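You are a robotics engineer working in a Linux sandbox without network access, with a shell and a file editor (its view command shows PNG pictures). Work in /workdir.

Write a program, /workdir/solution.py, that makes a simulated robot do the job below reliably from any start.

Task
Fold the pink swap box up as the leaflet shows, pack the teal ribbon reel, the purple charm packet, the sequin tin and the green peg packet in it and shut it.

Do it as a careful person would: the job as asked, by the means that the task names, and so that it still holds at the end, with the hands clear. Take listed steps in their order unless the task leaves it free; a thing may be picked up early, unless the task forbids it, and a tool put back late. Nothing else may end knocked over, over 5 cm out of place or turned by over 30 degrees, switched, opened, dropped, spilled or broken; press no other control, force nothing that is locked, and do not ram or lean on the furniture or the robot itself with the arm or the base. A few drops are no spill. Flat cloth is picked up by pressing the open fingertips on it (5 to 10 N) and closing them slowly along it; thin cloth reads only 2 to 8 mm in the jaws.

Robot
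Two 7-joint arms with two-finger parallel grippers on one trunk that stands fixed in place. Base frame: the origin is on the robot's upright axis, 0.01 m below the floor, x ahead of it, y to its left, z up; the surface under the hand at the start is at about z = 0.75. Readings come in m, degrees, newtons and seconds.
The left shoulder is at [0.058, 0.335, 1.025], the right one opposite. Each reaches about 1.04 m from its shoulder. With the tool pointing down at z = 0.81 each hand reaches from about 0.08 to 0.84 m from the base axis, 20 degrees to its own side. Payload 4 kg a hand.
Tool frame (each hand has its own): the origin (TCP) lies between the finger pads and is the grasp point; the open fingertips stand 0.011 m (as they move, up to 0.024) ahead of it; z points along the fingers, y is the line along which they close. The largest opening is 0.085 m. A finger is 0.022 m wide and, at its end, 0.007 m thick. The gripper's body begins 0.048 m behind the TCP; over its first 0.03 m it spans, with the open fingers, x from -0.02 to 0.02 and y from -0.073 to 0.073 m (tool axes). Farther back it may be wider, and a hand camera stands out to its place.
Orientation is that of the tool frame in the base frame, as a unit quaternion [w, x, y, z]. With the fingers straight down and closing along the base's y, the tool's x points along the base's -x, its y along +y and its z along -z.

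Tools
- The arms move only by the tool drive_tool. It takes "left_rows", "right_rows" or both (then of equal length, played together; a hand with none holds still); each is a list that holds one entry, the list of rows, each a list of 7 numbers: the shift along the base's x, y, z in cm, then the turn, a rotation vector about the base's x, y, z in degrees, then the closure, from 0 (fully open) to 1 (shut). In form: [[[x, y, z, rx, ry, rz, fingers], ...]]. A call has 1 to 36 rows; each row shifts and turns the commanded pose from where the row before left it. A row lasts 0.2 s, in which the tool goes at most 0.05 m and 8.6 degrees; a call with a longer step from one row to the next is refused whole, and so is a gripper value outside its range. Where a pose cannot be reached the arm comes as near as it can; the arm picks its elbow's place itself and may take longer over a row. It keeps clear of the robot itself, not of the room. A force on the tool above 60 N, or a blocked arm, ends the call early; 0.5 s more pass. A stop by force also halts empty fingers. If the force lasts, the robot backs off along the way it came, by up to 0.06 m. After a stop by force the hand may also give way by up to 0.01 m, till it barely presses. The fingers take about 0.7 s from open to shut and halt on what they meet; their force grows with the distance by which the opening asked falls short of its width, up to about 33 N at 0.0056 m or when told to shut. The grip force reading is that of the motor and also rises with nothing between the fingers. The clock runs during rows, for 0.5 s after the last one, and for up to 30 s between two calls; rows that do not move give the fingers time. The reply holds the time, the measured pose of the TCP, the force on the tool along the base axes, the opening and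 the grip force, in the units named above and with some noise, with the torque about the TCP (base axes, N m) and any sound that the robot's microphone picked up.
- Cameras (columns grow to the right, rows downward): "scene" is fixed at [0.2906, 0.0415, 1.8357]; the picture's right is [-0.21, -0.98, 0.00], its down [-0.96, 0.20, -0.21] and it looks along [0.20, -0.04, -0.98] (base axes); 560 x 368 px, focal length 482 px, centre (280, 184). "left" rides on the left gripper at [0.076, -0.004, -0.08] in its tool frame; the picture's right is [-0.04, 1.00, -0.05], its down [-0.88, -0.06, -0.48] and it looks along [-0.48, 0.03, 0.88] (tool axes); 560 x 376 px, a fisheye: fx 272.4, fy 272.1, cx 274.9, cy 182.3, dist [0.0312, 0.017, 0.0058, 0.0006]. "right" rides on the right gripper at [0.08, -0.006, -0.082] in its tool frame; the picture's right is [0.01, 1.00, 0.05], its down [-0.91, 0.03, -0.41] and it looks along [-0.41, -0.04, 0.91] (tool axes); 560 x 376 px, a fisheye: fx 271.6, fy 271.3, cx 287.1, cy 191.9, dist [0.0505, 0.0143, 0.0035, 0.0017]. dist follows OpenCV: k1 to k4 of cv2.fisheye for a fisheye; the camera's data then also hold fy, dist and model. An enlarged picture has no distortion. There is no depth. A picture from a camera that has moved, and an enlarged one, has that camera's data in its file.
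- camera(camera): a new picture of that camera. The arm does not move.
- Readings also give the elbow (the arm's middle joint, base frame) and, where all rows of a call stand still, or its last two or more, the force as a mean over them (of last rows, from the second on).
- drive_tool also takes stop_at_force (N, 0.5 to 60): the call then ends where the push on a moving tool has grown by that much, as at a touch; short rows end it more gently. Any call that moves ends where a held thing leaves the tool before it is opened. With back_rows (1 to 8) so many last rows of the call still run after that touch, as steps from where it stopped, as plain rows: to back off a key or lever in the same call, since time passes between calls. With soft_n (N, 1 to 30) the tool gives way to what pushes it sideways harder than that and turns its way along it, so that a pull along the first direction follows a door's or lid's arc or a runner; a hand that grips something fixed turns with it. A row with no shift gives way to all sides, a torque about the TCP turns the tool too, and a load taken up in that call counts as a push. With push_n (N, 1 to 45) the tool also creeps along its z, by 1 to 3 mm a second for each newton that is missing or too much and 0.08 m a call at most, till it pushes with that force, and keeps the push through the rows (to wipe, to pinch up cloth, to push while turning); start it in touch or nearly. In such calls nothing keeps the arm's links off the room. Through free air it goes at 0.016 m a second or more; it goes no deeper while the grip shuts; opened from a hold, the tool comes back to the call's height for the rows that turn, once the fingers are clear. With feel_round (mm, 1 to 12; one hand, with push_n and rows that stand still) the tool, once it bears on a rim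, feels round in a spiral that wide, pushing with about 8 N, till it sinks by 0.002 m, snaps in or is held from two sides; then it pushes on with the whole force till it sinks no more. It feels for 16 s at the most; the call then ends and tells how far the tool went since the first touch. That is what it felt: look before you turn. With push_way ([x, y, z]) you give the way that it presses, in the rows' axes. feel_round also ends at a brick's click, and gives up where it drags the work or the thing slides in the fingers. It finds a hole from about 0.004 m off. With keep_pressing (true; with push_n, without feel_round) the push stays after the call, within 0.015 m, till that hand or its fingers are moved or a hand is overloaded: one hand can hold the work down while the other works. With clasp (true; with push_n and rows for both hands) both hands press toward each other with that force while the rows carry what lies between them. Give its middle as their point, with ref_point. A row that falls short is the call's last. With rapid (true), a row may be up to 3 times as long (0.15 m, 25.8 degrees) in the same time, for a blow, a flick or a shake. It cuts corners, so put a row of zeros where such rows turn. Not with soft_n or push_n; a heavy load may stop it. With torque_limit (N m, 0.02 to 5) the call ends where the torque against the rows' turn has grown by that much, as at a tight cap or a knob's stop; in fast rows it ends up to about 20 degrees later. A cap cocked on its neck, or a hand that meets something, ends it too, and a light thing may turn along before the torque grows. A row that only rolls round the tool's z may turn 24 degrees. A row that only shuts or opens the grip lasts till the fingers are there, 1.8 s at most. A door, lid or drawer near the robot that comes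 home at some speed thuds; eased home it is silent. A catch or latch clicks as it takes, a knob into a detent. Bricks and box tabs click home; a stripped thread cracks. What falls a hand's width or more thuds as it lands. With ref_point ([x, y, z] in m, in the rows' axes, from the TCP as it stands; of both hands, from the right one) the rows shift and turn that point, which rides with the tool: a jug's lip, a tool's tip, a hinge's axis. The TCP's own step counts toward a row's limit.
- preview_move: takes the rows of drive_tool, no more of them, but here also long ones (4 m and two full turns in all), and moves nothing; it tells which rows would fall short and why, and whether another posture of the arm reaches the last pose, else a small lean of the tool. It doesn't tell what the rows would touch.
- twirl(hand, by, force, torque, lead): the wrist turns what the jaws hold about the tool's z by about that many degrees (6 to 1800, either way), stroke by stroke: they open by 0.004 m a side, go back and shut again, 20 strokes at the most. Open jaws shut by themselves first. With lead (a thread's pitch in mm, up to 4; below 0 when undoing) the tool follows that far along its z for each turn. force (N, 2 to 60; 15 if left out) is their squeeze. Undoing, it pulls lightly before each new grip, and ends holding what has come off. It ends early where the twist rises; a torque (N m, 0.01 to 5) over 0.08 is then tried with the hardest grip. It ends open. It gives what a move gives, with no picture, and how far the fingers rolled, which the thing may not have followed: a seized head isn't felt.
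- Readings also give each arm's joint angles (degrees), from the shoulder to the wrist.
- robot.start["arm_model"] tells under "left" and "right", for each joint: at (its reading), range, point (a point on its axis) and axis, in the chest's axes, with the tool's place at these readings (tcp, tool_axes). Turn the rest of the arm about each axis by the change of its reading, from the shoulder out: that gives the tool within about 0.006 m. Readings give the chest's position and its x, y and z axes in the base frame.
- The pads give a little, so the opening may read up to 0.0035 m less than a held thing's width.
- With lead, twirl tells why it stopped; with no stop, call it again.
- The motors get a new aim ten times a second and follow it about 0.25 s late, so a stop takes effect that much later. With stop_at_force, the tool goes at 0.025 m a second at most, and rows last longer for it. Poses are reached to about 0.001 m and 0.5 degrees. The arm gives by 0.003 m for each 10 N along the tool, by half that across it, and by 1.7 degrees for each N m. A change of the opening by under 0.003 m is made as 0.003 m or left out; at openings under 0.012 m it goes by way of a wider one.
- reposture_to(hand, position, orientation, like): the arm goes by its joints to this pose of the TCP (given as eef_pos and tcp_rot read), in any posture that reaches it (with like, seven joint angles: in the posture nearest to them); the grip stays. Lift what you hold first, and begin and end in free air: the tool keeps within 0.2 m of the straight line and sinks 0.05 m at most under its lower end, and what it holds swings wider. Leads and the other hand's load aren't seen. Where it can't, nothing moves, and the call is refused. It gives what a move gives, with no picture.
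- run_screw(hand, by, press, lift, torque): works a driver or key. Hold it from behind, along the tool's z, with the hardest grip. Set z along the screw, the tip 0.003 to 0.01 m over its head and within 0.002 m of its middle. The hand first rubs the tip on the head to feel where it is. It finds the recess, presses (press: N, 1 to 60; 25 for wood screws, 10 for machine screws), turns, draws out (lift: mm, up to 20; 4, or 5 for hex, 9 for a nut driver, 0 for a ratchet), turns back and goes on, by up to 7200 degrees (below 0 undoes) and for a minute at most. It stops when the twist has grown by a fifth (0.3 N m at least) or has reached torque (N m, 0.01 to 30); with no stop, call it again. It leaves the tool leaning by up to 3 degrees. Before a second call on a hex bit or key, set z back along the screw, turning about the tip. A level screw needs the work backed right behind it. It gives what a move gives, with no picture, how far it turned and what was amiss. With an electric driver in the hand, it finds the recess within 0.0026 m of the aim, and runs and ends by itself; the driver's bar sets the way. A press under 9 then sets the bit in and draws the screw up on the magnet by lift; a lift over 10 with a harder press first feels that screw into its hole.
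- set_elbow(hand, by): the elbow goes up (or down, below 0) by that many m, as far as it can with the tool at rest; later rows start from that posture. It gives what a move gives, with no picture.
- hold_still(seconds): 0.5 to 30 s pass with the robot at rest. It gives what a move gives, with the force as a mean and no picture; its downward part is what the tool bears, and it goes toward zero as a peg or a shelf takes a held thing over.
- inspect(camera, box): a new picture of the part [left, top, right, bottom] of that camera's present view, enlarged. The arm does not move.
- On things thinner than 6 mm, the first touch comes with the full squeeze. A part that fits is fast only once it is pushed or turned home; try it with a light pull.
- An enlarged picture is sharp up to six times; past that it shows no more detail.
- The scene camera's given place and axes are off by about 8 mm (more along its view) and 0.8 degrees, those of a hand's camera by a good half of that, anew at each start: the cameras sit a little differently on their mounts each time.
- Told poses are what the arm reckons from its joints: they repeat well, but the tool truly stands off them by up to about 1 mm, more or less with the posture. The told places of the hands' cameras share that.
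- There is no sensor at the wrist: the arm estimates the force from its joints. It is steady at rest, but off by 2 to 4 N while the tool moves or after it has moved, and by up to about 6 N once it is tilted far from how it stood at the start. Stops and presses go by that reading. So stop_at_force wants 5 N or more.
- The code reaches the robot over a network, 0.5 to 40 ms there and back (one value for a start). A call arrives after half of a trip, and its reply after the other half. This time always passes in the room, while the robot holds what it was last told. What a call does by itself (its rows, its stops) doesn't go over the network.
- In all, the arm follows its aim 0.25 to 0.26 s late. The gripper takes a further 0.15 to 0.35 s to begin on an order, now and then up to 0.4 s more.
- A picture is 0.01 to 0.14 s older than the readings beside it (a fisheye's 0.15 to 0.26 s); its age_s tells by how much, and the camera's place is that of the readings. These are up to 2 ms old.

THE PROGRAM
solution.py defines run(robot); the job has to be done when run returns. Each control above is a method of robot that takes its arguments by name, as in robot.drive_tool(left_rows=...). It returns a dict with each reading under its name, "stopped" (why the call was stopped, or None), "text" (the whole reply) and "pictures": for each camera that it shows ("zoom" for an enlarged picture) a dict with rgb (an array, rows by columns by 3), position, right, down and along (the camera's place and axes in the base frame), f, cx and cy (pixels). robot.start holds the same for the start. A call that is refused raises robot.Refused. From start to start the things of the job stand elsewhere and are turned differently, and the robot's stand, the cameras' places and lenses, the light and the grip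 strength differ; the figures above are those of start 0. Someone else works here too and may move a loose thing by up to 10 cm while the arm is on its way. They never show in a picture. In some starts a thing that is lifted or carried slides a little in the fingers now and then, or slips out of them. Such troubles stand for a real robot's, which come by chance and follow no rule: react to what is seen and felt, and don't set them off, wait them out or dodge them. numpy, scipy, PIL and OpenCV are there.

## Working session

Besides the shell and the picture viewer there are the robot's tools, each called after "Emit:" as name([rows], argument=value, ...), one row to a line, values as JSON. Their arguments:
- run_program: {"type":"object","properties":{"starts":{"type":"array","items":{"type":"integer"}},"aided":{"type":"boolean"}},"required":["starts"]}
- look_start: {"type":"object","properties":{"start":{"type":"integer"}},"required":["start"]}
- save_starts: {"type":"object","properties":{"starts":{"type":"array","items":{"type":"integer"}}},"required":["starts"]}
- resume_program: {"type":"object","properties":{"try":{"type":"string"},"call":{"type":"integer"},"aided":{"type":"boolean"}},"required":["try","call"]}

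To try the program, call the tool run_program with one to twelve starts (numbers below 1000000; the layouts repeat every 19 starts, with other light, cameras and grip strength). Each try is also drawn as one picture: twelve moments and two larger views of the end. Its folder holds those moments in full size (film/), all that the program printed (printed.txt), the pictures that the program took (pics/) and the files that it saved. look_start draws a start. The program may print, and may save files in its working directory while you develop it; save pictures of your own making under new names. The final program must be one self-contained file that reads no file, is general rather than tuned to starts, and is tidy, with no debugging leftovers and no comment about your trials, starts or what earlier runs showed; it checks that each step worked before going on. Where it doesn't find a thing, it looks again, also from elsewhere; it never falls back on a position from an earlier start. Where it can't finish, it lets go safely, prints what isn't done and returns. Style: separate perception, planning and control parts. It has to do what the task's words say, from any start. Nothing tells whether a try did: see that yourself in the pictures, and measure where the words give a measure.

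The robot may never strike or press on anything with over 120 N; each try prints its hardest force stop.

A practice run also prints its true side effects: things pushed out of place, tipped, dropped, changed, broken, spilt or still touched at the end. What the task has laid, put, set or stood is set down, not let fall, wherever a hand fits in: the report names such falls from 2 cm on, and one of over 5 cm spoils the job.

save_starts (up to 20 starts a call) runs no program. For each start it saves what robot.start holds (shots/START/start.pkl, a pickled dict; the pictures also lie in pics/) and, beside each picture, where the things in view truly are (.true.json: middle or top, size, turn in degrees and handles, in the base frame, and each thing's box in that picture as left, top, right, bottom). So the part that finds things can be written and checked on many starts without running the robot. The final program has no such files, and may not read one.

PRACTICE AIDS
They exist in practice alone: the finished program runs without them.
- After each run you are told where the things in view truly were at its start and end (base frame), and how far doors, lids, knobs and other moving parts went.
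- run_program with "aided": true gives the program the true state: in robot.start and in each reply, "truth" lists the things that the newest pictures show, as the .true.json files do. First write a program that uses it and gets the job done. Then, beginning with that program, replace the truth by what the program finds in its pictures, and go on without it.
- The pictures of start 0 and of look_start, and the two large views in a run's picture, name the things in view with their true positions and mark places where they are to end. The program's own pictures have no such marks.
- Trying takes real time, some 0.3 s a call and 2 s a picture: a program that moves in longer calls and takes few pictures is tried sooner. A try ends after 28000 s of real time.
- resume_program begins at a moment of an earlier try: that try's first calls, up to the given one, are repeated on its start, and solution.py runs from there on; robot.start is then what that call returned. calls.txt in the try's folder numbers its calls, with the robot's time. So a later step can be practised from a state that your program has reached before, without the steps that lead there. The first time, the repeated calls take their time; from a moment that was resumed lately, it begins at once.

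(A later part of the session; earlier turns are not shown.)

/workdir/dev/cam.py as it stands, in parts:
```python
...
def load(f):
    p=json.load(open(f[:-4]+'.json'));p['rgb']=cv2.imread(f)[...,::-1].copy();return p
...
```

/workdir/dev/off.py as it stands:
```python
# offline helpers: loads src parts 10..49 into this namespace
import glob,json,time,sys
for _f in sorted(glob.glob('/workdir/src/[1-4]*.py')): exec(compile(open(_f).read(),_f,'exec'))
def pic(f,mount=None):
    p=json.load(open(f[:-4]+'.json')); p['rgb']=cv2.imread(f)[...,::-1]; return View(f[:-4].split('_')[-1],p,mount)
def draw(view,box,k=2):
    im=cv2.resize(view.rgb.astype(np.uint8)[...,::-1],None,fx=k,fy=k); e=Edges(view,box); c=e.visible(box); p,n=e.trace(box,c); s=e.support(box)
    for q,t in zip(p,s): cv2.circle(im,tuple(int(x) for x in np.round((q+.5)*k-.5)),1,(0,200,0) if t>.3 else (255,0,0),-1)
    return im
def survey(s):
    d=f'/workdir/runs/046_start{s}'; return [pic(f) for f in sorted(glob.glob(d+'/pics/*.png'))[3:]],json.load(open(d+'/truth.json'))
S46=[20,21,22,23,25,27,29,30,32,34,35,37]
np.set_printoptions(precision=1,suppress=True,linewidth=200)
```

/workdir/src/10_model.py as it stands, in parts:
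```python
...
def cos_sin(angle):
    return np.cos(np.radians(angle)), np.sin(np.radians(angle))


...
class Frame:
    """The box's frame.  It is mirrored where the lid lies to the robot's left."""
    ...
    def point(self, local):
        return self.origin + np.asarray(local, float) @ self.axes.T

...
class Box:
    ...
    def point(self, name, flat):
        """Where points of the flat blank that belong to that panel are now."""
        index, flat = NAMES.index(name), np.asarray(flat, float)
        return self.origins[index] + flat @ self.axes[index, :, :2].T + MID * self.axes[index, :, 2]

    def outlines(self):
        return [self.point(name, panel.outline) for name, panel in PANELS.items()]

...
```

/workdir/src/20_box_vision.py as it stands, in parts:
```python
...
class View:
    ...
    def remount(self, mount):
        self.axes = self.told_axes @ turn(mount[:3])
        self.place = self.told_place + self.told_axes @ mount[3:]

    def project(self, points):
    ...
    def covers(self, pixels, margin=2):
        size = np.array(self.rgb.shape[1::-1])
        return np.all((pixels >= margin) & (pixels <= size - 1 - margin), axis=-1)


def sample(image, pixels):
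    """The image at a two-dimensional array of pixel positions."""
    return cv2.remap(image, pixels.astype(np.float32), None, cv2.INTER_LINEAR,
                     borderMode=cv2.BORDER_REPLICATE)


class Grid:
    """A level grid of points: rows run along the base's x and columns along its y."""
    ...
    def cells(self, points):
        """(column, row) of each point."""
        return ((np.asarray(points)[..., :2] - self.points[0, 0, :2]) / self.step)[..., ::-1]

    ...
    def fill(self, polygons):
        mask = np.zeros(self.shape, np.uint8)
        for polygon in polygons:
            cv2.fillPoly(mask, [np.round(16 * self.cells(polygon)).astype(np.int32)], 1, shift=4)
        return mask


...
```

```bash
cd /workdir && for e in e8 e9_front_ok e10 e11 e12 e13; do echo "### $e"; cat dev/$e.py; done
```

```text
### e8
def run(robot):
    C=Ctl(robot); F=C.F=Frame([480,58.4,749.7],93.57); A,B=F.A,F.B
    home(C)
    pin(C,A,(15,0),F.att(270,38,0))
    for s in(-1,1): raise_panel(C,B,(-25,s*81.5),90*s,48.5,270,165,18,z=70)
    F=C.F=Frame([482,57.6,749.7],93.6)
    for s in(1,-1): ear(C,B,-1,s,F.att(270),150,z=70)
    C.hop(B,(-150,0,100),F.att(270,30,180))
    C.hop(A,(150,0,100),F.att(270))
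    pin(C,B,(-25,0),F.att(270,30,180))
    for s in(1,-1): ear(C,A,1,s,F.att(270),145,z=70)
    C.hop(A,(200,0,100),F.att(270)); C.show('end',A)
    snap(C)
    arc=front(C,A)
    C.path(A,[arc(72,a) for a in(90,75,60)]+[(160,0,55)]); C.show('rest',A)
    for w in [(160,62,25,34),(110,66,25,34),(85,68,25,34),(68,63,20,34),(60,52,15,34),(57,35,5,34),(64,25,0,26),(72,18,0,17),(77,14,0,11)]:
        C.go(A,*jaw(C,*w),step=6,still=2); C.show('tuck',A)
        if w[1]==35: snap(C)
    snap(C); C.call('camera',camera=A)
### e9_front_ok
def scoop(C,u,z,L,G):
    c,n=cs(L); return jaw(C,u-G*c,z+G*n,L,G)
def run(robot):
    C=Ctl(robot); F=C.F=Frame([482,60,749.7],93.9); A,B=F.A,F.B; h=A
    arc=lambda r,a,dz=0: (137+6.5+r*cs(a)[0],0,1.6+r*cs(a)[1]+dz)
    C.hop(h,arc(55,0,8),F.att(270,3,0),z=40)
    C.path(h,[arc(55,0,-3),arc(49.5,0,-3),arc(37,0,-4)],step=3,still=1); C.show('edge',h)
    C.path(h,[arc(37+a/13,a,-1) for a in range(0,61,4)],step=4); C.show('lifted',h)
    C.path(h,[arc(58,50),arc(65,25)],step=8); C.show('off',h)
    L,G=42,36
    C.move([{h:scoop(C,200,14,L,G)}]); C.move([{h:scoop(C,192,5,L,G)},{h:scoop(C,172,5,L,G)}],step=5); C.show('under',h)
    P=lambda r,a:{h:scoop(C,85.5+r*cs(a)[0],1.6+r*cs(a)[1],L,G)}
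    C.move([P(np.interp(a,[3,50],[86,72]),a) for a in range(5,51,5)],step=8); C.show('up',h)
    C.move([P(72,a) for a in range(55,96,5)],step=8,still=5); C.show('up',h)
    C.move([P(72,a) for a in (80,65,50)]+[P(110,35)],step=12); C.show('rest',h)
    C.path(h,[(185,0,50)],R=F.att(270,15,0),g=0,still=2)
    for p in [[(140,0,46),(115,0,60),(95,0,65)],[(80,0,63)],[(75,0,57)],[(72,0,52)],[(64,0,50)],[(63,0,43)],[(63,0,37)],[(66,0,53),(77,0,55)],[(77,0,42)],[(77,0,33)]]:
        C.path(h,p,R=F.att(270,15 if p[0][0]>78 else 0,0),step=5); C.show('top',h)
    snap(C); C.call('camera',camera=A)
    C.path(h,[(77,0,58),(95,0,66),(115,0,62),(160,0,55)],step=10); C.show('rest',h)
### e10
def run(robot):
    C=Ctl(robot); F=C.F=Frame([483,59.6,749.7],94.5); A,B=F.A,F.B; h=A
    C.move([{h:jaw(C,*w)} for w in [(140,66,25,42),(100,68,25,42),(70,64,20,42),(53,50,15,42),(48,33,5,42)]],step=6); C.show('t',A)
    for w in [(53,24,0,36),(60,19,0,29),(66,17,0,23),(71,18,0,18),(75,20,0,14),(78,21,0,11),(80,21,0,7),(80,11,0,7),(80,17,0,7),(75,17,0,17),(70,17,0,27)]:
        C.go(A,*jaw(C,*w),step=6,still=2); C.show('tuck %.1f %.0f'%(C.last[A+'_finger_gap']*1000,C.last[A+'_grasp_force']),A)
        if w[3] in(11,): C.call('camera',camera=A)
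    C.call('camera',camera=A)
### e11
def jawd(C,u,z,L,G,d):
    c,n=cs(L); b=np.interp(G,[0,25,51,70,85],[0,1,3.5,8,13])
    return C.F.pt((u+d*(-G/2*c-b*n),0,z+G/2*n-b*c)),C.F.att(270,L,90-90*d),G
def run(robot):
    C=Ctl(robot); F=C.F=Frame([483,61.6,749.7],94.5); A,B=F.A,F.B; h=A
    C.path(h,[(84,0,66)]); C.go(h,g=0,still=3); C.show('out',h)
    for z in (50,46,42,38):
        C.path(h,[(80,0,z)],step=4,still=2); C.show('seat',h)
    C.path(h,[(80,0,70)]); C.show('seated',h); C.call('camera',camera=A)
    C.path(B,[(-25,0,70)],step=10); C.hop(B,(-340,0,70),F.att(270,3,180),z=70); C.show('free',B)
    pin(C,A,(0,0),F.att(270,25,0),z=70)
    h=B
    arc=lambda r,a,dz=0: (-297.5-6.5-r*cs(a)[0],0,1.6+r*cs(a)[1]+dz)
    C.hop(h,arc(45,0,8),F.att(270,3,180),z=40)
    C.path(h,[arc(45,0,-3),arc(39,0,-3),arc(27,0,-4)],step=3,still=1); C.show('edge',h)
    C.path(h,[arc(27+a/13,a,-1) for a in range(0,61,4)],step=4); C.show('lifted',h)
    C.path(h,[arc(48,50),arc(55,25)],step=8); C.show('off',h)
    snap(C)
    L,G=42,36
    C.move([{h:jawd(C,-352,14,L,G,-1)}]); C.move([{h:jawd(C,-344,5,L,G,-1)},{h:jawd(C,-322,5,L,G,-1)}],step=5); C.show('under',h)
    P=lambda r,a:{h:jawd(C,-86.7-r*cs(a)[0],1.6+r*cs(a)[1],L,G,-1)}
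    C.move([P(np.interp(a,[1,30],[235,222]),a) for a in range(1,31,3)],step=10); C.show('up',h)
    C.move([P(np.interp(a,[30,60],[222,205]),a) for a in range(33,61,3)],step=12); C.show('up',h)
    C.move([P(205,a) for a in range(63,97,3)],step=12); C.show('up',h)
    snap(C)
    C.move([P(205,a) for a in range(90,35,-5)],step=20); C.show('rest',h)
    snap(C)
### e12
def jawd(C,u,z,L,G,d):
    c,n=cs(L); b=np.interp(G,[0,25,51,70,85],[0,1,3.5,8,13])
    return C.F.pt((u+d*(-G/2*c-b*n),0,z+G/2*n-b*c)),C.F.att(270,L,90-90*d),G
def run(robot):
    C=Ctl(robot); F=C.F=Frame([483,61.6,749.7],94.5); A,B=F.A,F.B; h=A
    C.hop(B,F.loc(np.array([490,-336,800])),F.att(180-94.5-12+180),g=70,z=100)
    C.go(B,np.array([490,-336,749.7]),step=15); C.go(B,g=29,still=4); C.go(B,np.array([490,-336,800])); C.go(B,np.array([450,-500,800])); C.go(B,np.array([450,-500,750]),step=10); C.go(B,g=60,still=3); C.go(B,np.array([450,-500,820]))
    h=B
    arc=lambda r,a,dz=0: (-297.5-6.5-r*cs(a)[0],0,1.6+r*cs(a)[1]+dz)
    C.hop(h,arc(45,0,8),F.att(270,3,180),z=40)
    C.path(h,[arc(45,0,-3),arc(39,0,-3),arc(27,0,-4)],step=3,still=1); C.show('edge',h)
    C.path(h,[arc(27+a/13,a,-1) for a in range(0,61,4)],step=4); C.show('lifted',h)
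    C.path(h,[arc(48,50),arc(55,25)],step=8); C.show('off',h)
    snap(C)
    L,G=42,36
    C.move([{h:jawd(C,-352,14,L,G,-1)}]); C.move([{h:jawd(C,-344,5,L,G,-1)},{h:jawd(C,-322,5,L,G,-1)}],step=5); C.show('under',h)
    P=lambda r,a:{h:jawd(C,-86.7-r*cs(a)[0],1.6+r*cs(a)[1],L,G,-1)}
    C.move([P(np.interp(a,[1,30],[235,222]),a) for a in range(1,31,3)],step=10); C.show('up',h)
    C.move([P(np.interp(a,[30,60],[222,205]),a) for a in range(33,61,3)],step=12); C.show('up',h)
    C.move([P(205,a) for a in range(63,97,3)],step=12); C.show('up',h)
    snap(C)
    C.move([P(205,a) for a in range(90,35,-5)],step=20); C.show('rest',h)
    snap(C)
### e13
def run(robot):
    C=Ctl(robot); F=C.F=Frame([483,65,749.7],94.7); A,B=F.A,F.B; h=B
    def hold(b,l,L,G=0,depth=20):
        p=np.array([-86.7,1.6])+sum(r*np.array([-cs(a)[0],cs(a)[1]]) for r,a in((47.8,b),(163,b+l),(39-depth,90-L)))
        return {h:(F.pt((p[0],0,p[1])),F.att(270,L,180),G)}
    C.move([hold(0,45,25,36)],step=8); C.move([hold(0,45,25)],still=4); C.show('pinch',h)
    C.move([hold(a,45-a,25) for a in range(5,46,5)],step=8); C.show('straight',h)
    C.move([hold(a,0,np.interp(a,[45,93],[25,-15])) for a in range(48,94,3)],step=12,still=10); C.show('up',h)
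    snap(C)
    C.move([hold(a,0,np.interp(a,[0,45,93],[0,10,-15])) for a in range(90,-1,-5)],step=20); C.show('flat',h)
    C.path(A,[(0,0,70)],step=10); C.show('A off',A)
    pin(C,A,(-190,0),F.att(270,33,0),z=70)
    C.go(h,g=30,still=2); C.path(h,[(-297,0,60)]); C.show('flap rest',h)
    arc=lambda r,a: (-297.5-9-r*cs(a)[0],0,1.6+r*cs(a)[1])
    C.hop(h,arc(45,25),F.att(270,8,180),z=60)
    C.path(h,[arc(28,a) for a in np.linspace(30,160,14)],step=8); C.call('hold_still',seconds=10); C.show('flap over',h)
    C.path(h,[arc(28,a) for a in np.linspace(160,50,8)],step=12); C.show('flap rest',h)
    for s in(-1,1): raise_panel(C,B,(-235,s*76.9),90*s,38,270,165,12,z=70)
    C.hop(h,(-350,0,70),F.att(270,45,180),z=70); C.show('wings',h)
    snap(C)
    C.path(A,[(-190,0,10),(-170,0,60),(-120,0,100),(0,0,100)],step=10); C.show('A off',A)
    snap(C)
```

```bash
cd /workdir && for e in e22 e25 e26 e27; do echo "### $e"; cat dev/$e.py; done; cat dev/t3.py; cat dev/t1.py; cat dev/geo.py; nproc; free -g
```

```text
### e22
def palm(C,lean,press=0,d=16):
    c,n=cs(lean); k=13-press
    return {C.F.B:(C.F.pt((-88.2-k*c-d*n,0,50+k*n-d*c)),C.F.att(270,lean,0),0)}
def run(robot):
    C=Ctl(robot); F=tf(C); A,B=F.A,F.B; h=B
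    C.hop(A,(84,0,60),F.att(270,10,0)); C.path(A,[(84,0,42)],step=4,still=2); C.show('seat',A)
    pin(C,A,(-30,0),F.att(270,38,35),z=80)
    def hold(a,L,G=0,e=10,x=0):
        p=np.array([-86.7,1.6])+sum(r*np.array([-cs(a)[0],cs(a)[1]]) for r,a in((210.8+x,a),(e,90-L)))
        return {h:(F.pt((p[0],0,p[1])),F.att(270,L,180),G)}
    C.move([hold(0,0,25,70),hold(0,0,25)],step=12); C.move([hold(0,0)],still=4); C.show('pinch',B)
    C.move([hold(a,-a*.92,x=4) for a in range(5,31,5)],step=12); C.show('up',B)
    C.move([hold(a,-a*.92,x=5) for a in range(35,66,5)],step=12); C.call('hold_still',seconds=10); C.show('up',B); C.show('A',A); print(C.last[B+'_joint angles'])
    snap(C)
    C.move([hold(a,-a*.92) for a in range(60,34,-5)],step=20); C.move([hold(35,-35,25)],still=3); C.move([hold(35,-35,25,60)],step=15); C.show('free',B)
    C.hop(B,(-340,0,100),F.att(270,52,180),z=200); C.show('free',h)
    C.path(A,[(0,0,80)],step=10); F=tf(C); C.hop(A,(100,0,36),F.att(270,45,0),z=80); C.path(A,[(92,0,34)],step=5); C.show('A stop',A)
    C.path(B,[(-330,0,20),(-145,0,12)],R=F.att(270,52,180),step=15); C.show('behind',h)
    for p in[(-128,0,15),(-118,0,24),(-106,0,31),(-95,0,35),(-87,0,35)]:
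        C.path(B,[p],step=6); C.show('push',h)
        if np.linalg.norm(C.force(B))>20: return
    C.move([palm(C,L,2) for L in(-30,-15,0,10,20)],step=6); C.show('palm',B)
    C.path(A,[(135,0,36)],step=15); C.show('out',B)
    for L in(34,42,46,50):
        C.move([palm(C,L,2)],step=6); C.show('palm',B)
    C.call('camera',camera=A); snap(C)
### e25
def palm(C,lean,press=0,d=16):
    c,n=cs(lean); k=13-press
    return {C.F.B:(C.F.pt((-88.2-k*c-d*n,0,50+k*n-d*c)),C.F.att(270,lean,0),0)}
def run(robot):
    C=Ctl(robot); F=tf(C); A,B=F.A,F.B; h=B
    def hold(a,L,G=0,e=10,x=0):
        p=np.array([-86.7,1.6])+sum(r*np.array([-cs(a)[0],cs(a)[1]]) for r,a in((210.8+x,a),(e,90-L)))
        return {h:(F.pt((p[0],0,p[1])),F.att(270,L,180),G)}
    C.move([hold(a,a*1.5,x=4) for a in range(5,31,5)],step=12,still=15); C.show('flatten',B)
    C.move([hold(30-a*.3,45-a,x=4) for a in range(5,86,5)],step=12,still=5); C.show('crease',B)
    C.move([hold(5,L,x=4) for L in range(-35,26,5)],step=12)
    C.move([hold(a,25-a,x=6) for a in range(5,86,5)],step=12); C.call('hold_still',seconds=10); C.show('up',B)
    C.move([hold(a,25-a,x=5) for a in range(80,54,-5)],step=20); C.move([hold(55,-30,25)],still=3); C.move([hold(55,-30,25,60)],step=15); C.show('free',B)
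    C.hop(B,(-340,0,100),F.att(270,52,180),z=260); C.show('free',h)
    C.path(A,[(0,0,80)],step=10); F=tf(C); C.hop(A,(100,0,36),F.att(270,45,0),z=80); C.path(A,[(92,0,34)],step=5); C.show('A stop',A)
    C.path(B,[(-330,0,20),(-145,0,12)],R=F.att(270,52,180),step=15); C.show('behind',h)
    for p in[(-128,0,15),(-118,0,24),(-106,0,31),(-95,0,35),(-87,0,35)]:
        C.path(B,[p],step=6); C.show('push',h)
        if np.linalg.norm(C.force(B))>20: return
    C.move([palm(C,L,2) for L in(-30,-15,0,10,20)],step=6); C.show('palm',B)
    C.path(A,[(135,0,36)],step=15); C.move([palm(C,L,2) for L in(30,38)],step=6); C.show('palm',B)
    C.path(A,[(135,0,64),(108,0,62)],R=F.att(270,70,0),step=15); C.show('near',A); C.call('camera',camera=A)
    for u in(95,88,82,77): C.path(A,[(u,0,62)],step=5); C.show('push',A)
    for L,u in((42,79),(45,82)):
        C.move([{**palm(C,L,2),A:(F.pt((u,0,61)),)}],step=6); C.show('palm',B)
    C.path(A,[(110,0,64),(140,0,64)],step=10); C.show('A off',A)
    for L in(48,52,55):
        C.move([palm(C,L,2)],step=6); C.show('palm',B)
    C.go(B,C.cmd[B][0]+F.M@[-30,0,30]); C.show('B off',B); C.path(B,[(-200,0,90)],R=F.att(270,30,180)); C.show('B off',B)
    for k in range(3): C.call('hold_still',seconds=20); C.show('end',A)
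    C.call('camera',camera=A); snap(C)
### e26
def palm(C,lean,press=0,d=16):
    c,n=cs(lean); k=13-press
    return {C.F.B:(C.F.pt((-88.2-k*c-d*n,0,50+k*n-d*c)),C.F.att(270,lean,0),0)}
def run(robot):
    C=Ctl(robot); F=tf(C); A,B=F.A,F.B; h=B
    C.cmd[B][:2]=C.pos(B),C.rot(B)
    C.path(B,[(-330,0,20),(-145,0,12)],R=F.att(270,52,180),step=15); C.show('behind',h)
    C.path(B,[(-128,0,15),(-118,0,24),(-106,0,31),(-95,0,33),(-87,0,33)],step=6); C.show('push',h)
    C.move([palm(C,L,3,18) for L in(-30,-15,0,10,20)],step=6); C.show('palm',B)
    C.path(A,[(135,0,36)],step=15); C.move([palm(C,L,3,18) for L in(30,38)],step=6); C.show('palm',B)
    z=49.4+163*cs(C.T['lid']['now'])[0]+39*cs(C.T['lid']['now']+C.T['lid flap']['now'])[0]; print(z)
    C.path(A,[(135,0,z),(112,0,z-2)],R=F.att(270,70,0),step=15); C.show('near',A); C.call('camera',camera=A)
    for u,dz in((100,2),(95,3),(88,5),(82,7),(76,8)): C.path(A,[(u,0,max(62,z-dz))],step=5); C.show('push',A)
    for L,u in((42,77),(45,82)):
        C.move([{**palm(C,L,3,18),A:(F.pt((u,0,61)),)}],step=6); C.show('palm',B)
    C.path(A,[(110,0,64),(140,0,64)],step=10); C.show('A off',A)
    for L in(48,52,55):
        C.move([palm(C,L,3,18)],step=6); C.show('palm',B)
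    C.go(B,C.cmd[B][0]+F.M@[-30,0,30]); C.show('B off',B); C.path(B,[(-200,0,90)],R=F.att(270,30,180)); C.show('B off',B)
    for k in range(3): C.call('hold_still',seconds=20); C.show('end',A)
    C.call('camera',camera=A); snap(C)
### e27
def run(robot):
    C=Ctl(robot); W=C.F=Frame([0,0,0],90)
    def shot(*cams):
        for c in cams: C.call('camera',camera=c)
    C.move([{h:(np.array([*C.cmd[h][0][:2],max(1130,C.cmd[h][0][2])]),) for h in HANDS},{h:(np.array([450,s*300,1130]),) for h,s in zip(HANDS,(1,-1))}])
    for h,s in zip(HANDS,(1,-1)):
        R=W.att(270,30,90); q=Rot.from_matrix(R).as_quat()
        C.call('reposture_to',hand=h,position=[0.45,s*0.30,1.17],orientation=[float(x) for x in(q[3],*q[:3])],like=[0,0,0,80,0,70,0])
        C.cmd[h][:2]=C.pos(h),C.rot(h); print(C.last[h+'_joint angles'],C.last['time_s'])
    shot('scene','left','right')
    b=C.T['pink swap box']; c=np.array(b['centre'])*1000; F=Frame(c,b['yaw']-90); m=F.pt((-70,0,0))
    for h,s in zip(HANDS,(1,-1)):
        back=list(C.cmd[h])
        C.go(h,np.array([min(m[0],520)-40,m[1]+s*40,c[2]+220]),W.att(270,10,90),0,still=2); shot(h); print(C.last[h+'_joint angles'])
        C.go(h,np.array([min(m[0],520)-40,m[1]+s*60,c[2]+150]),W.att(270+s*100,10,90),0,still=2); shot(h); print(C.last[h+'_joint angles'])
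        C.go(h,*back)
    json.dump(C.T,open('truth.json','w'))
from off import *
import pickle
cal=pickle.load(open('cal46.pkl','rb')); tiles=[]; st={}
for s in S46:
    V,T=survey(s); o,y,m=cal[s]; F=Frame(o,y); G=Grid((600,0,o[2]+10),480,850,4); ims=[]
    for v in V[1:3]:
        v.remount(m[v.camera]); P=F.point(np.stack(np.meshgrid(np.arange(-280,130,10.),np.arange(-70,71,10.),[3]),-1)[:,:,0])
        pk=np.median(sample(v.rgb,v.project(P)).reshape(-1,3),0); g=np.array([205,135,160])/pk
        px=v.project(G.points); ims.append(sample(v.rgb,px)*g*v.covers(px)[...,None])
        for n in('teal ribbon reel','sequin tin','purple charm packet','green peg packet'):
            c=np.array(T[n]['centre'])*1000
            if (c[1]>0)==(v.camera=='left'):
                q=np.log(sample(v.rgb,v.project(Grid(c+[0,0,9],13,13,2).points)).reshape(-1,3)*g+8); st.setdefault(n,[]).append(np.median(np.c_[q[:,0]-q[:,1],q[:,2]-q[:,1],q[:,1]],0))
        q=np.log(sample(v.rgb,v.project(F.point([[(u,-145,0) for u in range(-300,150,10)]])))[0]*g+8); st.setdefault('table',[]).append(np.median(np.c_[q[:,0]-q[:,1],q[:,2]-q[:,1],q[:,1]],0))
    im=np.where(G.points[...,1:2]>0,*ims); tiles.append(np.clip(im,0,255).astype(np.uint8)[::-1,::-1,::-1])
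cv2.imwrite('/workdir/v/a.png',np.vstack([np.hstack(tiles[i:i+3]) for i in range(0,12,3)]))
for n,a in st.items(): print(n); print((100*np.array(a).T).astype(int))
from off import *
import pickle
out={}
for s in S46:
    V,T=survey(s); b=T['pink swap box']; c=np.array(b['centre'])*1000-[0,0,1.5]; t=time.time()
    b0=find_blank(V[1:3],740); t1=time.time()
    b1,m,a1=calibrate(V[1:3],b0,10)
    b2,m,a=calibrate(V[1:],Box(Frame([*b1.frame.origin[:2],c[2]],b1.frame.yaw)),0.01)
    print(s,b0.frame.origin-c,b1.frame.origin-c,'%.2f'%a1,b2.frame.origin-c,'%.1f %.2f'%(wrap(b2.frame.yaw-b['yaw']+90),a),m['left'],m['right'],'%.1f %.1f'%(t1-t,time.time()-t1))
    out[s]=(b2.frame.origin,b2.frame.yaw,m)
pickle.dump(out,open('/workdir/dev/cal46.pkl','wb'))
import numpy as np, pickle
from scipy.spatial.transform import Rotation as Rot
from scipy.spatial import cKDTree
def rv(v): return Rot.from_rotvec(np.radians(v)).as_matrix()
def boxpts(x0,x1,y0,y1,d0,d1,s=4):
    g=np.stack(np.meshgrid(*[np.linspace(a,b,max(2,int(abs(b-a)/s)+1)) for a,b in((x0,x1),(y0,y1),(-d0,-d1))],indexing='ij'),-1)
    m=np.ones(g.shape[:3],bool); m[1:-1,1:-1,1:-1]=False
    return g[m]
def hand(gap=0):
    h=gap/2; b=np.interp(gap,[0,25,51,70,85],[0,1,3.5,8,13]); P=[]
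    ey=np.interp(gap,[0,51,85],[56,62,63]); ed=np.interp(gap,[0,51,85],[87,100,111])
    for s in(1,-1):
        P+=[boxpts(-11,11,s*h,s*(h+6.5),b,b+37),boxpts(-8,8,s*(h+6),s*(h+13),b+6,b+42),boxpts(-15,15,s*h,s*(h+17),b+40,b+52)]
        for t in np.linspace(0,1,12):
            y=(h+24)*(1-t)+ey*t; d=(b+50)*(1-t)+ed*t; P.append(boxpts(-14,14,s*(y-5.5),s*(y+5.5),d-5.5,d+5.5))
    P+=[boxpts(-20,20,-42,42,85,125),boxpts(-56,-28,-15,15,107,144),boxpts(64,96,-22,22,108,139),boxpts(30,75,-46,46,162,190)]
    a=np.linspace(0,2*np.pi,48)
    for d in range(125,380,5): r=38 if d<290 else 47; P.append(np.c_[r*np.cos(a),r*np.sin(a),-d+0*a])
    return np.vstack(P)
def att(cam=90,lean=0,to=0):
    c,t=np.radians([cam,to]); x=np.array([np.cos(c),np.sin(c),0]); z=np.array([0,0,-1.])
    return rv(lean*np.array([-np.sin(t),np.cos(t),0]))@np.c_[x,np.cross(z,x),z]
def rect(a,b,w): return [(a,-w),(b,-w),(b,w),(a,w)]
PAN={'floor':(None,None,None,rect(-86.7,86.6,81.5)),
 'front':('floor',(86.6,0),(1,0),rect(86.6,134.6,81.5)),'top':('front',(134.6,0),(1,0),rect(134.6,141.3,78.5)),
 'inner':('top',(141.3,0),(1,0),[(141.3,-78.5),(188,-75.5),(188,75.5),(141.3,78.5)]),
 'back':('floor',(-86.7,0),(-1,0),rect(-134.5,-86.7,81.5)),'lid':('back',(-134.5,0),(-1,0),rect(-297.5,-134.5,76.9)),
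 'flap':('lid',(-297.5,0),(-1,0),[(-336.5,-60),(-297.5,-71),(-297.5,71),(-336.5,60)])}
for s,n in((1,'N'),(-1,'F')):
    m=lambda P:[(a,s*b) for a,b in P]
    PAN['side'+n]=('floor',(0,s*81.5),(0,s),m([(-83.2,81.5),(83.2,81.5),(83.2,130),(-83.2,130)]))
    PAN['fear'+n]=('side'+n,(83.2,0),(1,0),m([(83.2,84),(142,84),(142,117.5),(126,128.5),(83.2,128.5)]))
    PAN['bear'+n]=('side'+n,(-83.2,0),(-1,0),m([(-83.2,84),(-137.5,84),(-137.5,117.5),(-120,128.5),(-83.2,128.5)]))
    PAN['wing'+n]=('lid',(0,s*76.9),(0,s),m([(-141,76.9),(-143.5,87),(-153,98),(-167,108),(-184,115),(-276,115),(-291,76.9)]))
def fold(name,P,ang):
    while PAN[name][0]:
        par,p,o,_=PAN[name]; p=np.array([*p,1.6]); P=(P-p)@rv(ang.get(name,0)*np.array([o[1],-o[0],0])).T+p; name=par
    return P
import cv2
_c={}
def panelpts(ang,names=None):
    out=[]
    for n in names or PAN:
        if n not in _c:
            Q=np.array(PAN[n][3],np.float32); lo,hi=Q.min(0),Q.max(0)
            _c[n]=np.array([(a,b,1.6) for a in np.linspace(lo[0],hi[0],int((hi[0]-lo[0])/3)+2) for b in np.linspace(lo[1],hi[1],int((hi[1]-lo[1])/3)+2) if cv2.pointPolygonTest(Q,(float(a),float(b)),True)>-.01])
        out.append(fold(n,_c[n],ang))
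    return np.vstack(out)
def put(p,R,gap=0): return hand(gap)@R.T+np.array(p,float)
def dist(A,B): return cKDTree(A).query(B)[0].min()
AM=pickle.load(open('/workdir/shots/0/start.pkl','rb'))['arm_model']
def fk(h,q):
    m=AM[h]; R=np.eye(3); t=np.array([0,0,1.0248]); pts=[];ax=[]
    for p,a,d in zip(m['point'],m['axis'],np.array(q)-m['at']):
        p=np.array(p);a=np.array(a); pts.append(R@p+t); ax.append(R@a); Q=rv(a*d); t=t+R@(p-Q@p); R=R@Q
    return R@m['tcp']+t,R@np.array(m['tool_axes']).T,np.array(pts),np.array(ax)
2
               total        used        free      shared  buff/cache   available
Mem:               3           0           3           0           0           3
Swap:              0           0           0
```

```bash
cd /workdir/dev && cat > t4.py <<'EOF'
from off import *
import pickle
cal=pickle.load(open('cal46.pkl','rb')); rows=[]
IT=('teal ribbon reel','sequin tin','purple charm packet','green peg packet')
for s in S46:
    V,T=survey(s); o,y,m=cal[s]; F=Frame(o,y); tiles=[]
    for n in IT:
      for v in V[1:3]:
        v.remount(m[v.camera]); P=F.point(np.stack(np.meshgrid(np.arange(-280,130,10.),np.arange(-70,71,10.),[3]),-1)[:,:,0])
        pk=np.median(sample(v.rgb,v.project(P)).reshape(-1,3),0); g=np.array([205,135,160])/pk
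        c=np.array(T[n]['centre'])*1000
        px=v.project(Grid(c+[0,0,9],60,60,1.5).points); tiles.append(np.clip(sample(v.rgb,px)*g*v.covers(px)[...,None],0,255).astype(np.uint8)[::-1,::-1,::-1])
    rows.append(np.vstack(tiles))
cv2.imwrite('/workdir/v/a.png',np.hstack(rows))
print(json.dumps({k:T[k] for k in IT})[:1200]); print([k for k in T])
EOF
python3 t4.py; ls /workdir/runs/046_start20/pics
```

```text
{"teal ribbon reel": {"name": "teal ribbon reel", "centre": [0.331, 0.603, 0.754], "size": [0.05, 0.05, 0.018], "yaw": -108.0, "tilt": 0, "foot_top_z": [0.745, 0.764]}, "sequin tin": {"name": "sequin tin", "centre": [0.644, -0.121, 0.755], "size": [0.047, 0.047, 0.019], "yaw": -52.0, "tilt": 0, "foot_top_z": [0.745, 0.765]}, "purple charm packet": {"name": "purple charm packet", "centre": [0.375, 0.028, 0.755], "size": [0.052, 0.035, 0.019], "yaw": -67.0, "tilt": 0, "foot_top_z": [0.745, 0.764]}, "green peg packet": {"name": "green peg packet", "centre": [0.404, 0.517, 0.754], "size": [0.06, 0.034, 0.017], "yaw": 35.0, "tilt": 0, "foot_top_z": [0.745, 0.762]}}
['pink swap box', 'teal ribbon reel', 'inside', 'purple charm packet', 'sequin tin', 'green peg packet', 'right lid wing', 'right back ear', 'inner wall', 'lid', 'wall top', 'left front ear', 'back wall', 'front wall', 'lid flap', 'right side', 'right front ear', 'left side', 'left back ear', 'left lid wing']
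000_left.json
000_left.png
000_right.json
000_right.png
000_scene.json
000_scene.png
006_scene.json
006_scene.png
007_left.json
007_left.png
008_right.json
008_right.png
010_left.json
010_left.png
013_left.json
013_left.png
017_right.json
017_right.png
019_right.json
019_right.png
```

View /workdir/v/a.png

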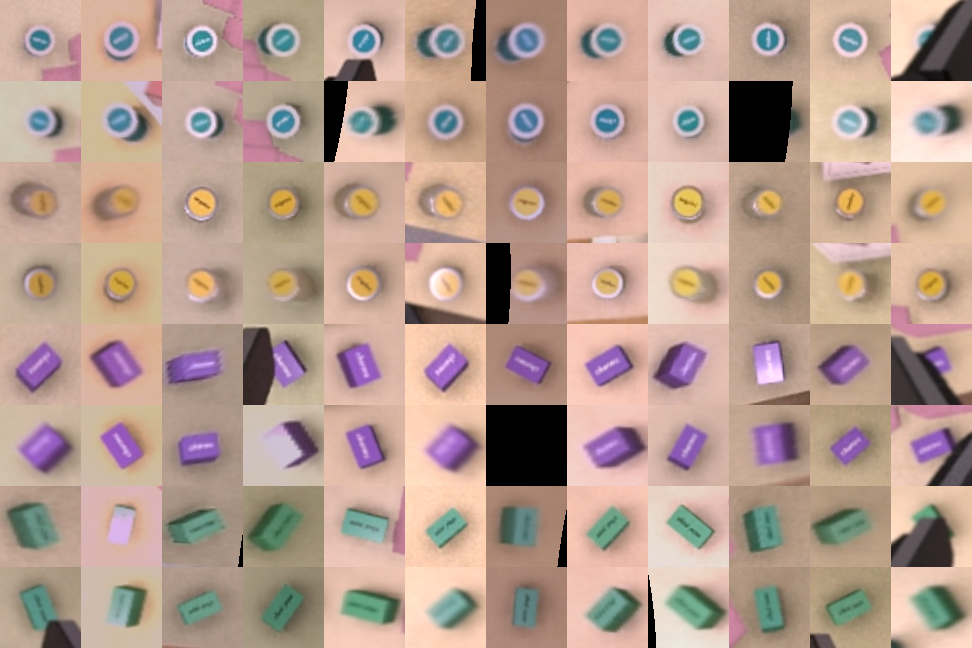

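```bash
cd /workdir && cat > src/30_table_vision.py <<'EOF'

Kind = namedtuple('Kind', 'round colour threshold')
KINDS = {                            # colour: weights of log R, G and B; see `tint`
    'teal ribbon reel': Kind(True, (-1, 0.5, 0.5), 0.48),
    'purple charm packet': Kind(False, (-0.5, -0.5, 1), 0.17),
    'sequin tin': Kind(True, (0.5, 0.5, -1), 0.40),
    'green peg packet': Kind(False, (-1, 1, 0), 0.50),
}
ITEM_HEIGHT, ROUND_WIDTH = 19.0, 49.0
Item = namedtuple('Item', 'name place yaw length width quality')


def card_colour(view, box):
    """Log RGB of the flat blank.  It serves as this camera's colour standard."""
    flat = np.stack(np.meshgrid(np.arange(-280, 130, 10), np.arange(-70, 71, 10), CARD), -1)
    colours = sample(view.rgb, view.project(box.frame.point(flat[:, :, 0])))
    return np.log(np.median(colours, axis=(0, 1)) + 12)


def find_blobs(view, standard, name, grid):
    """Patches of this item's colour on the grid, each as an Item with the quality of its shape."""
    kind = KINDS[name]
    colours = np.log(cv2.GaussianBlur(view.rgb, (0, 0), 0.7) + 12) - standard
    tops, feet = view.project(grid.points + ITEM_HEIGHT * UP), view.project(grid.points)
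    tint = np.float32(colours @ kind.colour)
    strength = sample(tint, tops) * view.covers(tops)
    if not kind.round:               # only the footprint is coloured at both heights
        strength = np.minimum(strength, sample(tint, feet))
    blueness = sample(np.float32(colours @ (0, -1, 1)), tops)
    around = cv2.blur(strength, (int(100 / grid.step),) * 2)
    contrast = cv2.blur(strength, (int(24 / grid.step),) * 2) - around
    peaks = (contrast == ndimage.maximum_filter(contrast, int(50 / grid.step))) & (contrast > 0.1)
    for cell in map(tuple, np.argwhere(peaks & (contrast + around > kind.threshold))):
        labels = ndimage.label(ndimage.binary_fill_holes(
            strength > around[cell] + 0.5 * contrast[cell]))[0]
        if not labels[cell]:
            continue
        patch = labels == labels[cell]
        hull = cv2.convexHull(np.float32(grid.points[patch][:, :2]))
        middle, size, yaw = cv2.minAreaRect(hull)
        length, width = np.sort(size)[::-1] + grid.step
        fullness = cv2.contourArea(hull) / max(size[0] * size[1], 1)
        usual = (34, 34, 0.8) if kind.round else (58, 36, 0.96)
        misfit = np.sum(((np.array([length, width, fullness]) - usual) / (9, 7, 0.15)) ** 2)
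        if kind.colour[0] == -1:     # teal is the bluer one of the two greenish things
            misfit += max(0, (np.median(blueness[patch]) + 0.14) / (-0.07 if kind.round else 0.07)) ** 2
        yield Item(name, np.array([*middle, grid.points[0, 0, 2]]),
                   yaw + 90 * (size[1] > size[0]), length, width, np.exp(-misfit / 2))


def find_item(views, standards, name, grid):
    """The best sighting of the item on the grid, or None.  Views that agree back each other."""
    blobs = [blob for view in views for blob in find_blobs(view, standards[view.camera], name, grid)]

    def backing(blob):
        return blob.quality + sum(other.quality for other in blobs
                                  if np.linalg.norm(other.place - blob.place) < 25)
    return max((blob for blob in blobs if blob.quality > 0.05), key=backing, default=None)


class Table:
    """Where the table top is bare, and the line of its edge on the robot's side."""

    def __init__(self, views, box):
        self.grid = grid = Grid((560, 0, box.frame.origin[2]), 400, 760, 4)
        blank = grid.fill(box.outlines()) > 0
        distance = grid.step * ndimage.distance_transform_edt(~blank)
        seeds = (distance > 12) & (distance < 30)
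        self.bare = np.any([self.bare_in(view, seeds) for view in views], axis=0)
        self.normal, self.offset = self.near_edge(self.bare | (distance < 12), distance < 12)

    def bare_in(self, view, seeds):
        """Smooth areas that reach the seeds, and have the colour that prevails there."""
        colours = np.log(cv2.GaussianBlur(view.rgb, (0, 0), 1.3) + 12)
        slopes = np.linalg.norm(np.hypot(*np.gradient(colours, axis=(0, 1))), axis=-1)
        pixels = view.project(self.grid.points)
        colours, slopes, covered = sample(colours, pixels), sample(slopes, pixels), view.covers(pixels)
        seeds = seeds & covered
        colours -= np.median(colours[seeds], axis=0)
        brightness = colours.mean(axis=-1)
        hue = np.linalg.norm(colours - brightness[..., None], axis=-1)
        smooth = slopes < 0.012 + 2.5 * np.percentile(slopes[seeds], 40)
        labels = ndimage.label(ndimage.binary_opening(
            smooth & covered & (hue < 0.13) & (abs(brightness) < 0.5), iterations=3))[0]
        counts = np.bincount(labels[seeds & (hue < 0.05) & (abs(brightness) < 0.2)])
        return (labels > 0) & np.isin(labels, np.flatnonzero(counts > 0.08 * counts.sum()))

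    def near_edge(self, top, ignored):
        """The line across which the top sets in most sharply."""
        best = (-np.inf, None, None)
        for angle in np.arange(-25, 25.1, 0.5):
            normal = np.array([*cos_sin(angle), 0])
            bins = np.clip(self.grid.points[~ignored] @ normal / 4, 0, None).astype(int)
            counts = np.bincount(bins, top[~ignored], 160)[:160]
            rise = counts[3:] - 2 * counts[:-3]
            best = max(best, (rise.max(), normal, 4.0 * rise.argmax()), key=lambda b: b[0])
        return best[1:]

    def depth(self, points):
        """How far points lie beyond the near edge."""
        return np.asarray(points) @ self.normal - self.offset

EOF
cd dev && cat > t5.py <<'EOF'
from off import *
import pickle
cal=pickle.load(open('cal46.pkl','rb')); tiles=[]
for s in S46:
    V,T=survey(s); o,y,m=cal[s]; B=Box(Frame(o,y)); W=V[1:3]
    for v in W: v.remount(m[v.camera])
    st={v.camera:card_colour(v,B) for v in W}; t=time.time()
    tb=Table(W,B); G=tb.grid; t1=time.time()
    ims=[sample(v.rgb,v.project(G.points))*v.covers(v.project(G.points))[...,None] for v in W]
    im=np.ascontiguousarray(np.where(G.points[...,1:2]>0,*ims).astype(np.uint8))
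    im[tb.bare^ndimage.binary_erosion(tb.bare)]=(0,0,255); im[abs(tb.depth(G.points))<2.5]=(255,0,0)
    out=[]
    for n in KINDS:
        it=find_item(W,st,n,Grid((580,0,o[2]),350,720,2.5)); c=np.array(T[n]['centre'])*1000
        out.append('None' if it is None else '%3.0f q%.2f'%(np.linalg.norm((it.place-c)[:2]),it.quality)+('' if KINDS[n].round else ' %3.0f'%((it.yaw-T[n]['yaw']+90)%180-90)))
        if it: cv2.circle(im,tuple(int(x) for x in G.cells(it.place)),11,(255,255,0))
    print(s,' | '.join(out),'%.1f %.1f'%(t1-t,time.time()-t1))
    tiles.append(im[::-1,::-1,::-1])
cv2.imwrite('/workdir/v/a.png',np.vstack([np.hstack(tiles[i:i+3]) for i in range(0,12,3)]))
EOF
python3 t5.py
```

```text
20   1 q0.73 |   2 q0.93   1 |   3 q0.96 |   1 q0.88  -0 0.2 0.4
21   3 q0.97 |   2 q0.95   1 |   0 q0.87 |   4 q0.29  -1 0.2 0.3
22   2 q0.77 |   3 q0.89   0 |   2 q0.97 |   2 q0.88   0 0.2 0.3
23   0 q0.92 |   2 q0.53  -0 |   1 q0.96 |   1 q0.90   0 0.2 0.3
25   3 q0.96 |   1 q0.98  -0 |   2 q0.92 |   2 q0.81   1 0.2 0.3
27   4 q0.99 |   1 q0.99   1 |   6 q0.92 |   1 q0.69  -1 0.2 0.3
29   1 q0.95 |   1 q0.86   1 |   1 q0.91 |   1 q0.85   6 0.2 0.3
30   1 q0.91 |   2 q0.91  -0 |   1 q0.74 |   1 q0.83   0 0.2 0.3
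32   2 q0.90 |   1 q0.74   2 |   3 q0.98 |   1 q0.90   1 0.2 0.3
34   2 q0.96 |   4 q0.91  -2 |   0 q0.76 |   1 q0.97   0 0.2 0.3
35   2 q0.97 |   1 q0.89   1 |   2 q0.96 |   1 q0.81  -0 0.2 0.3
37   3 q0.97 |   3 q0.65   1 |   1 q0.80 |   4 q0.26  -1 0.2 0.3
```

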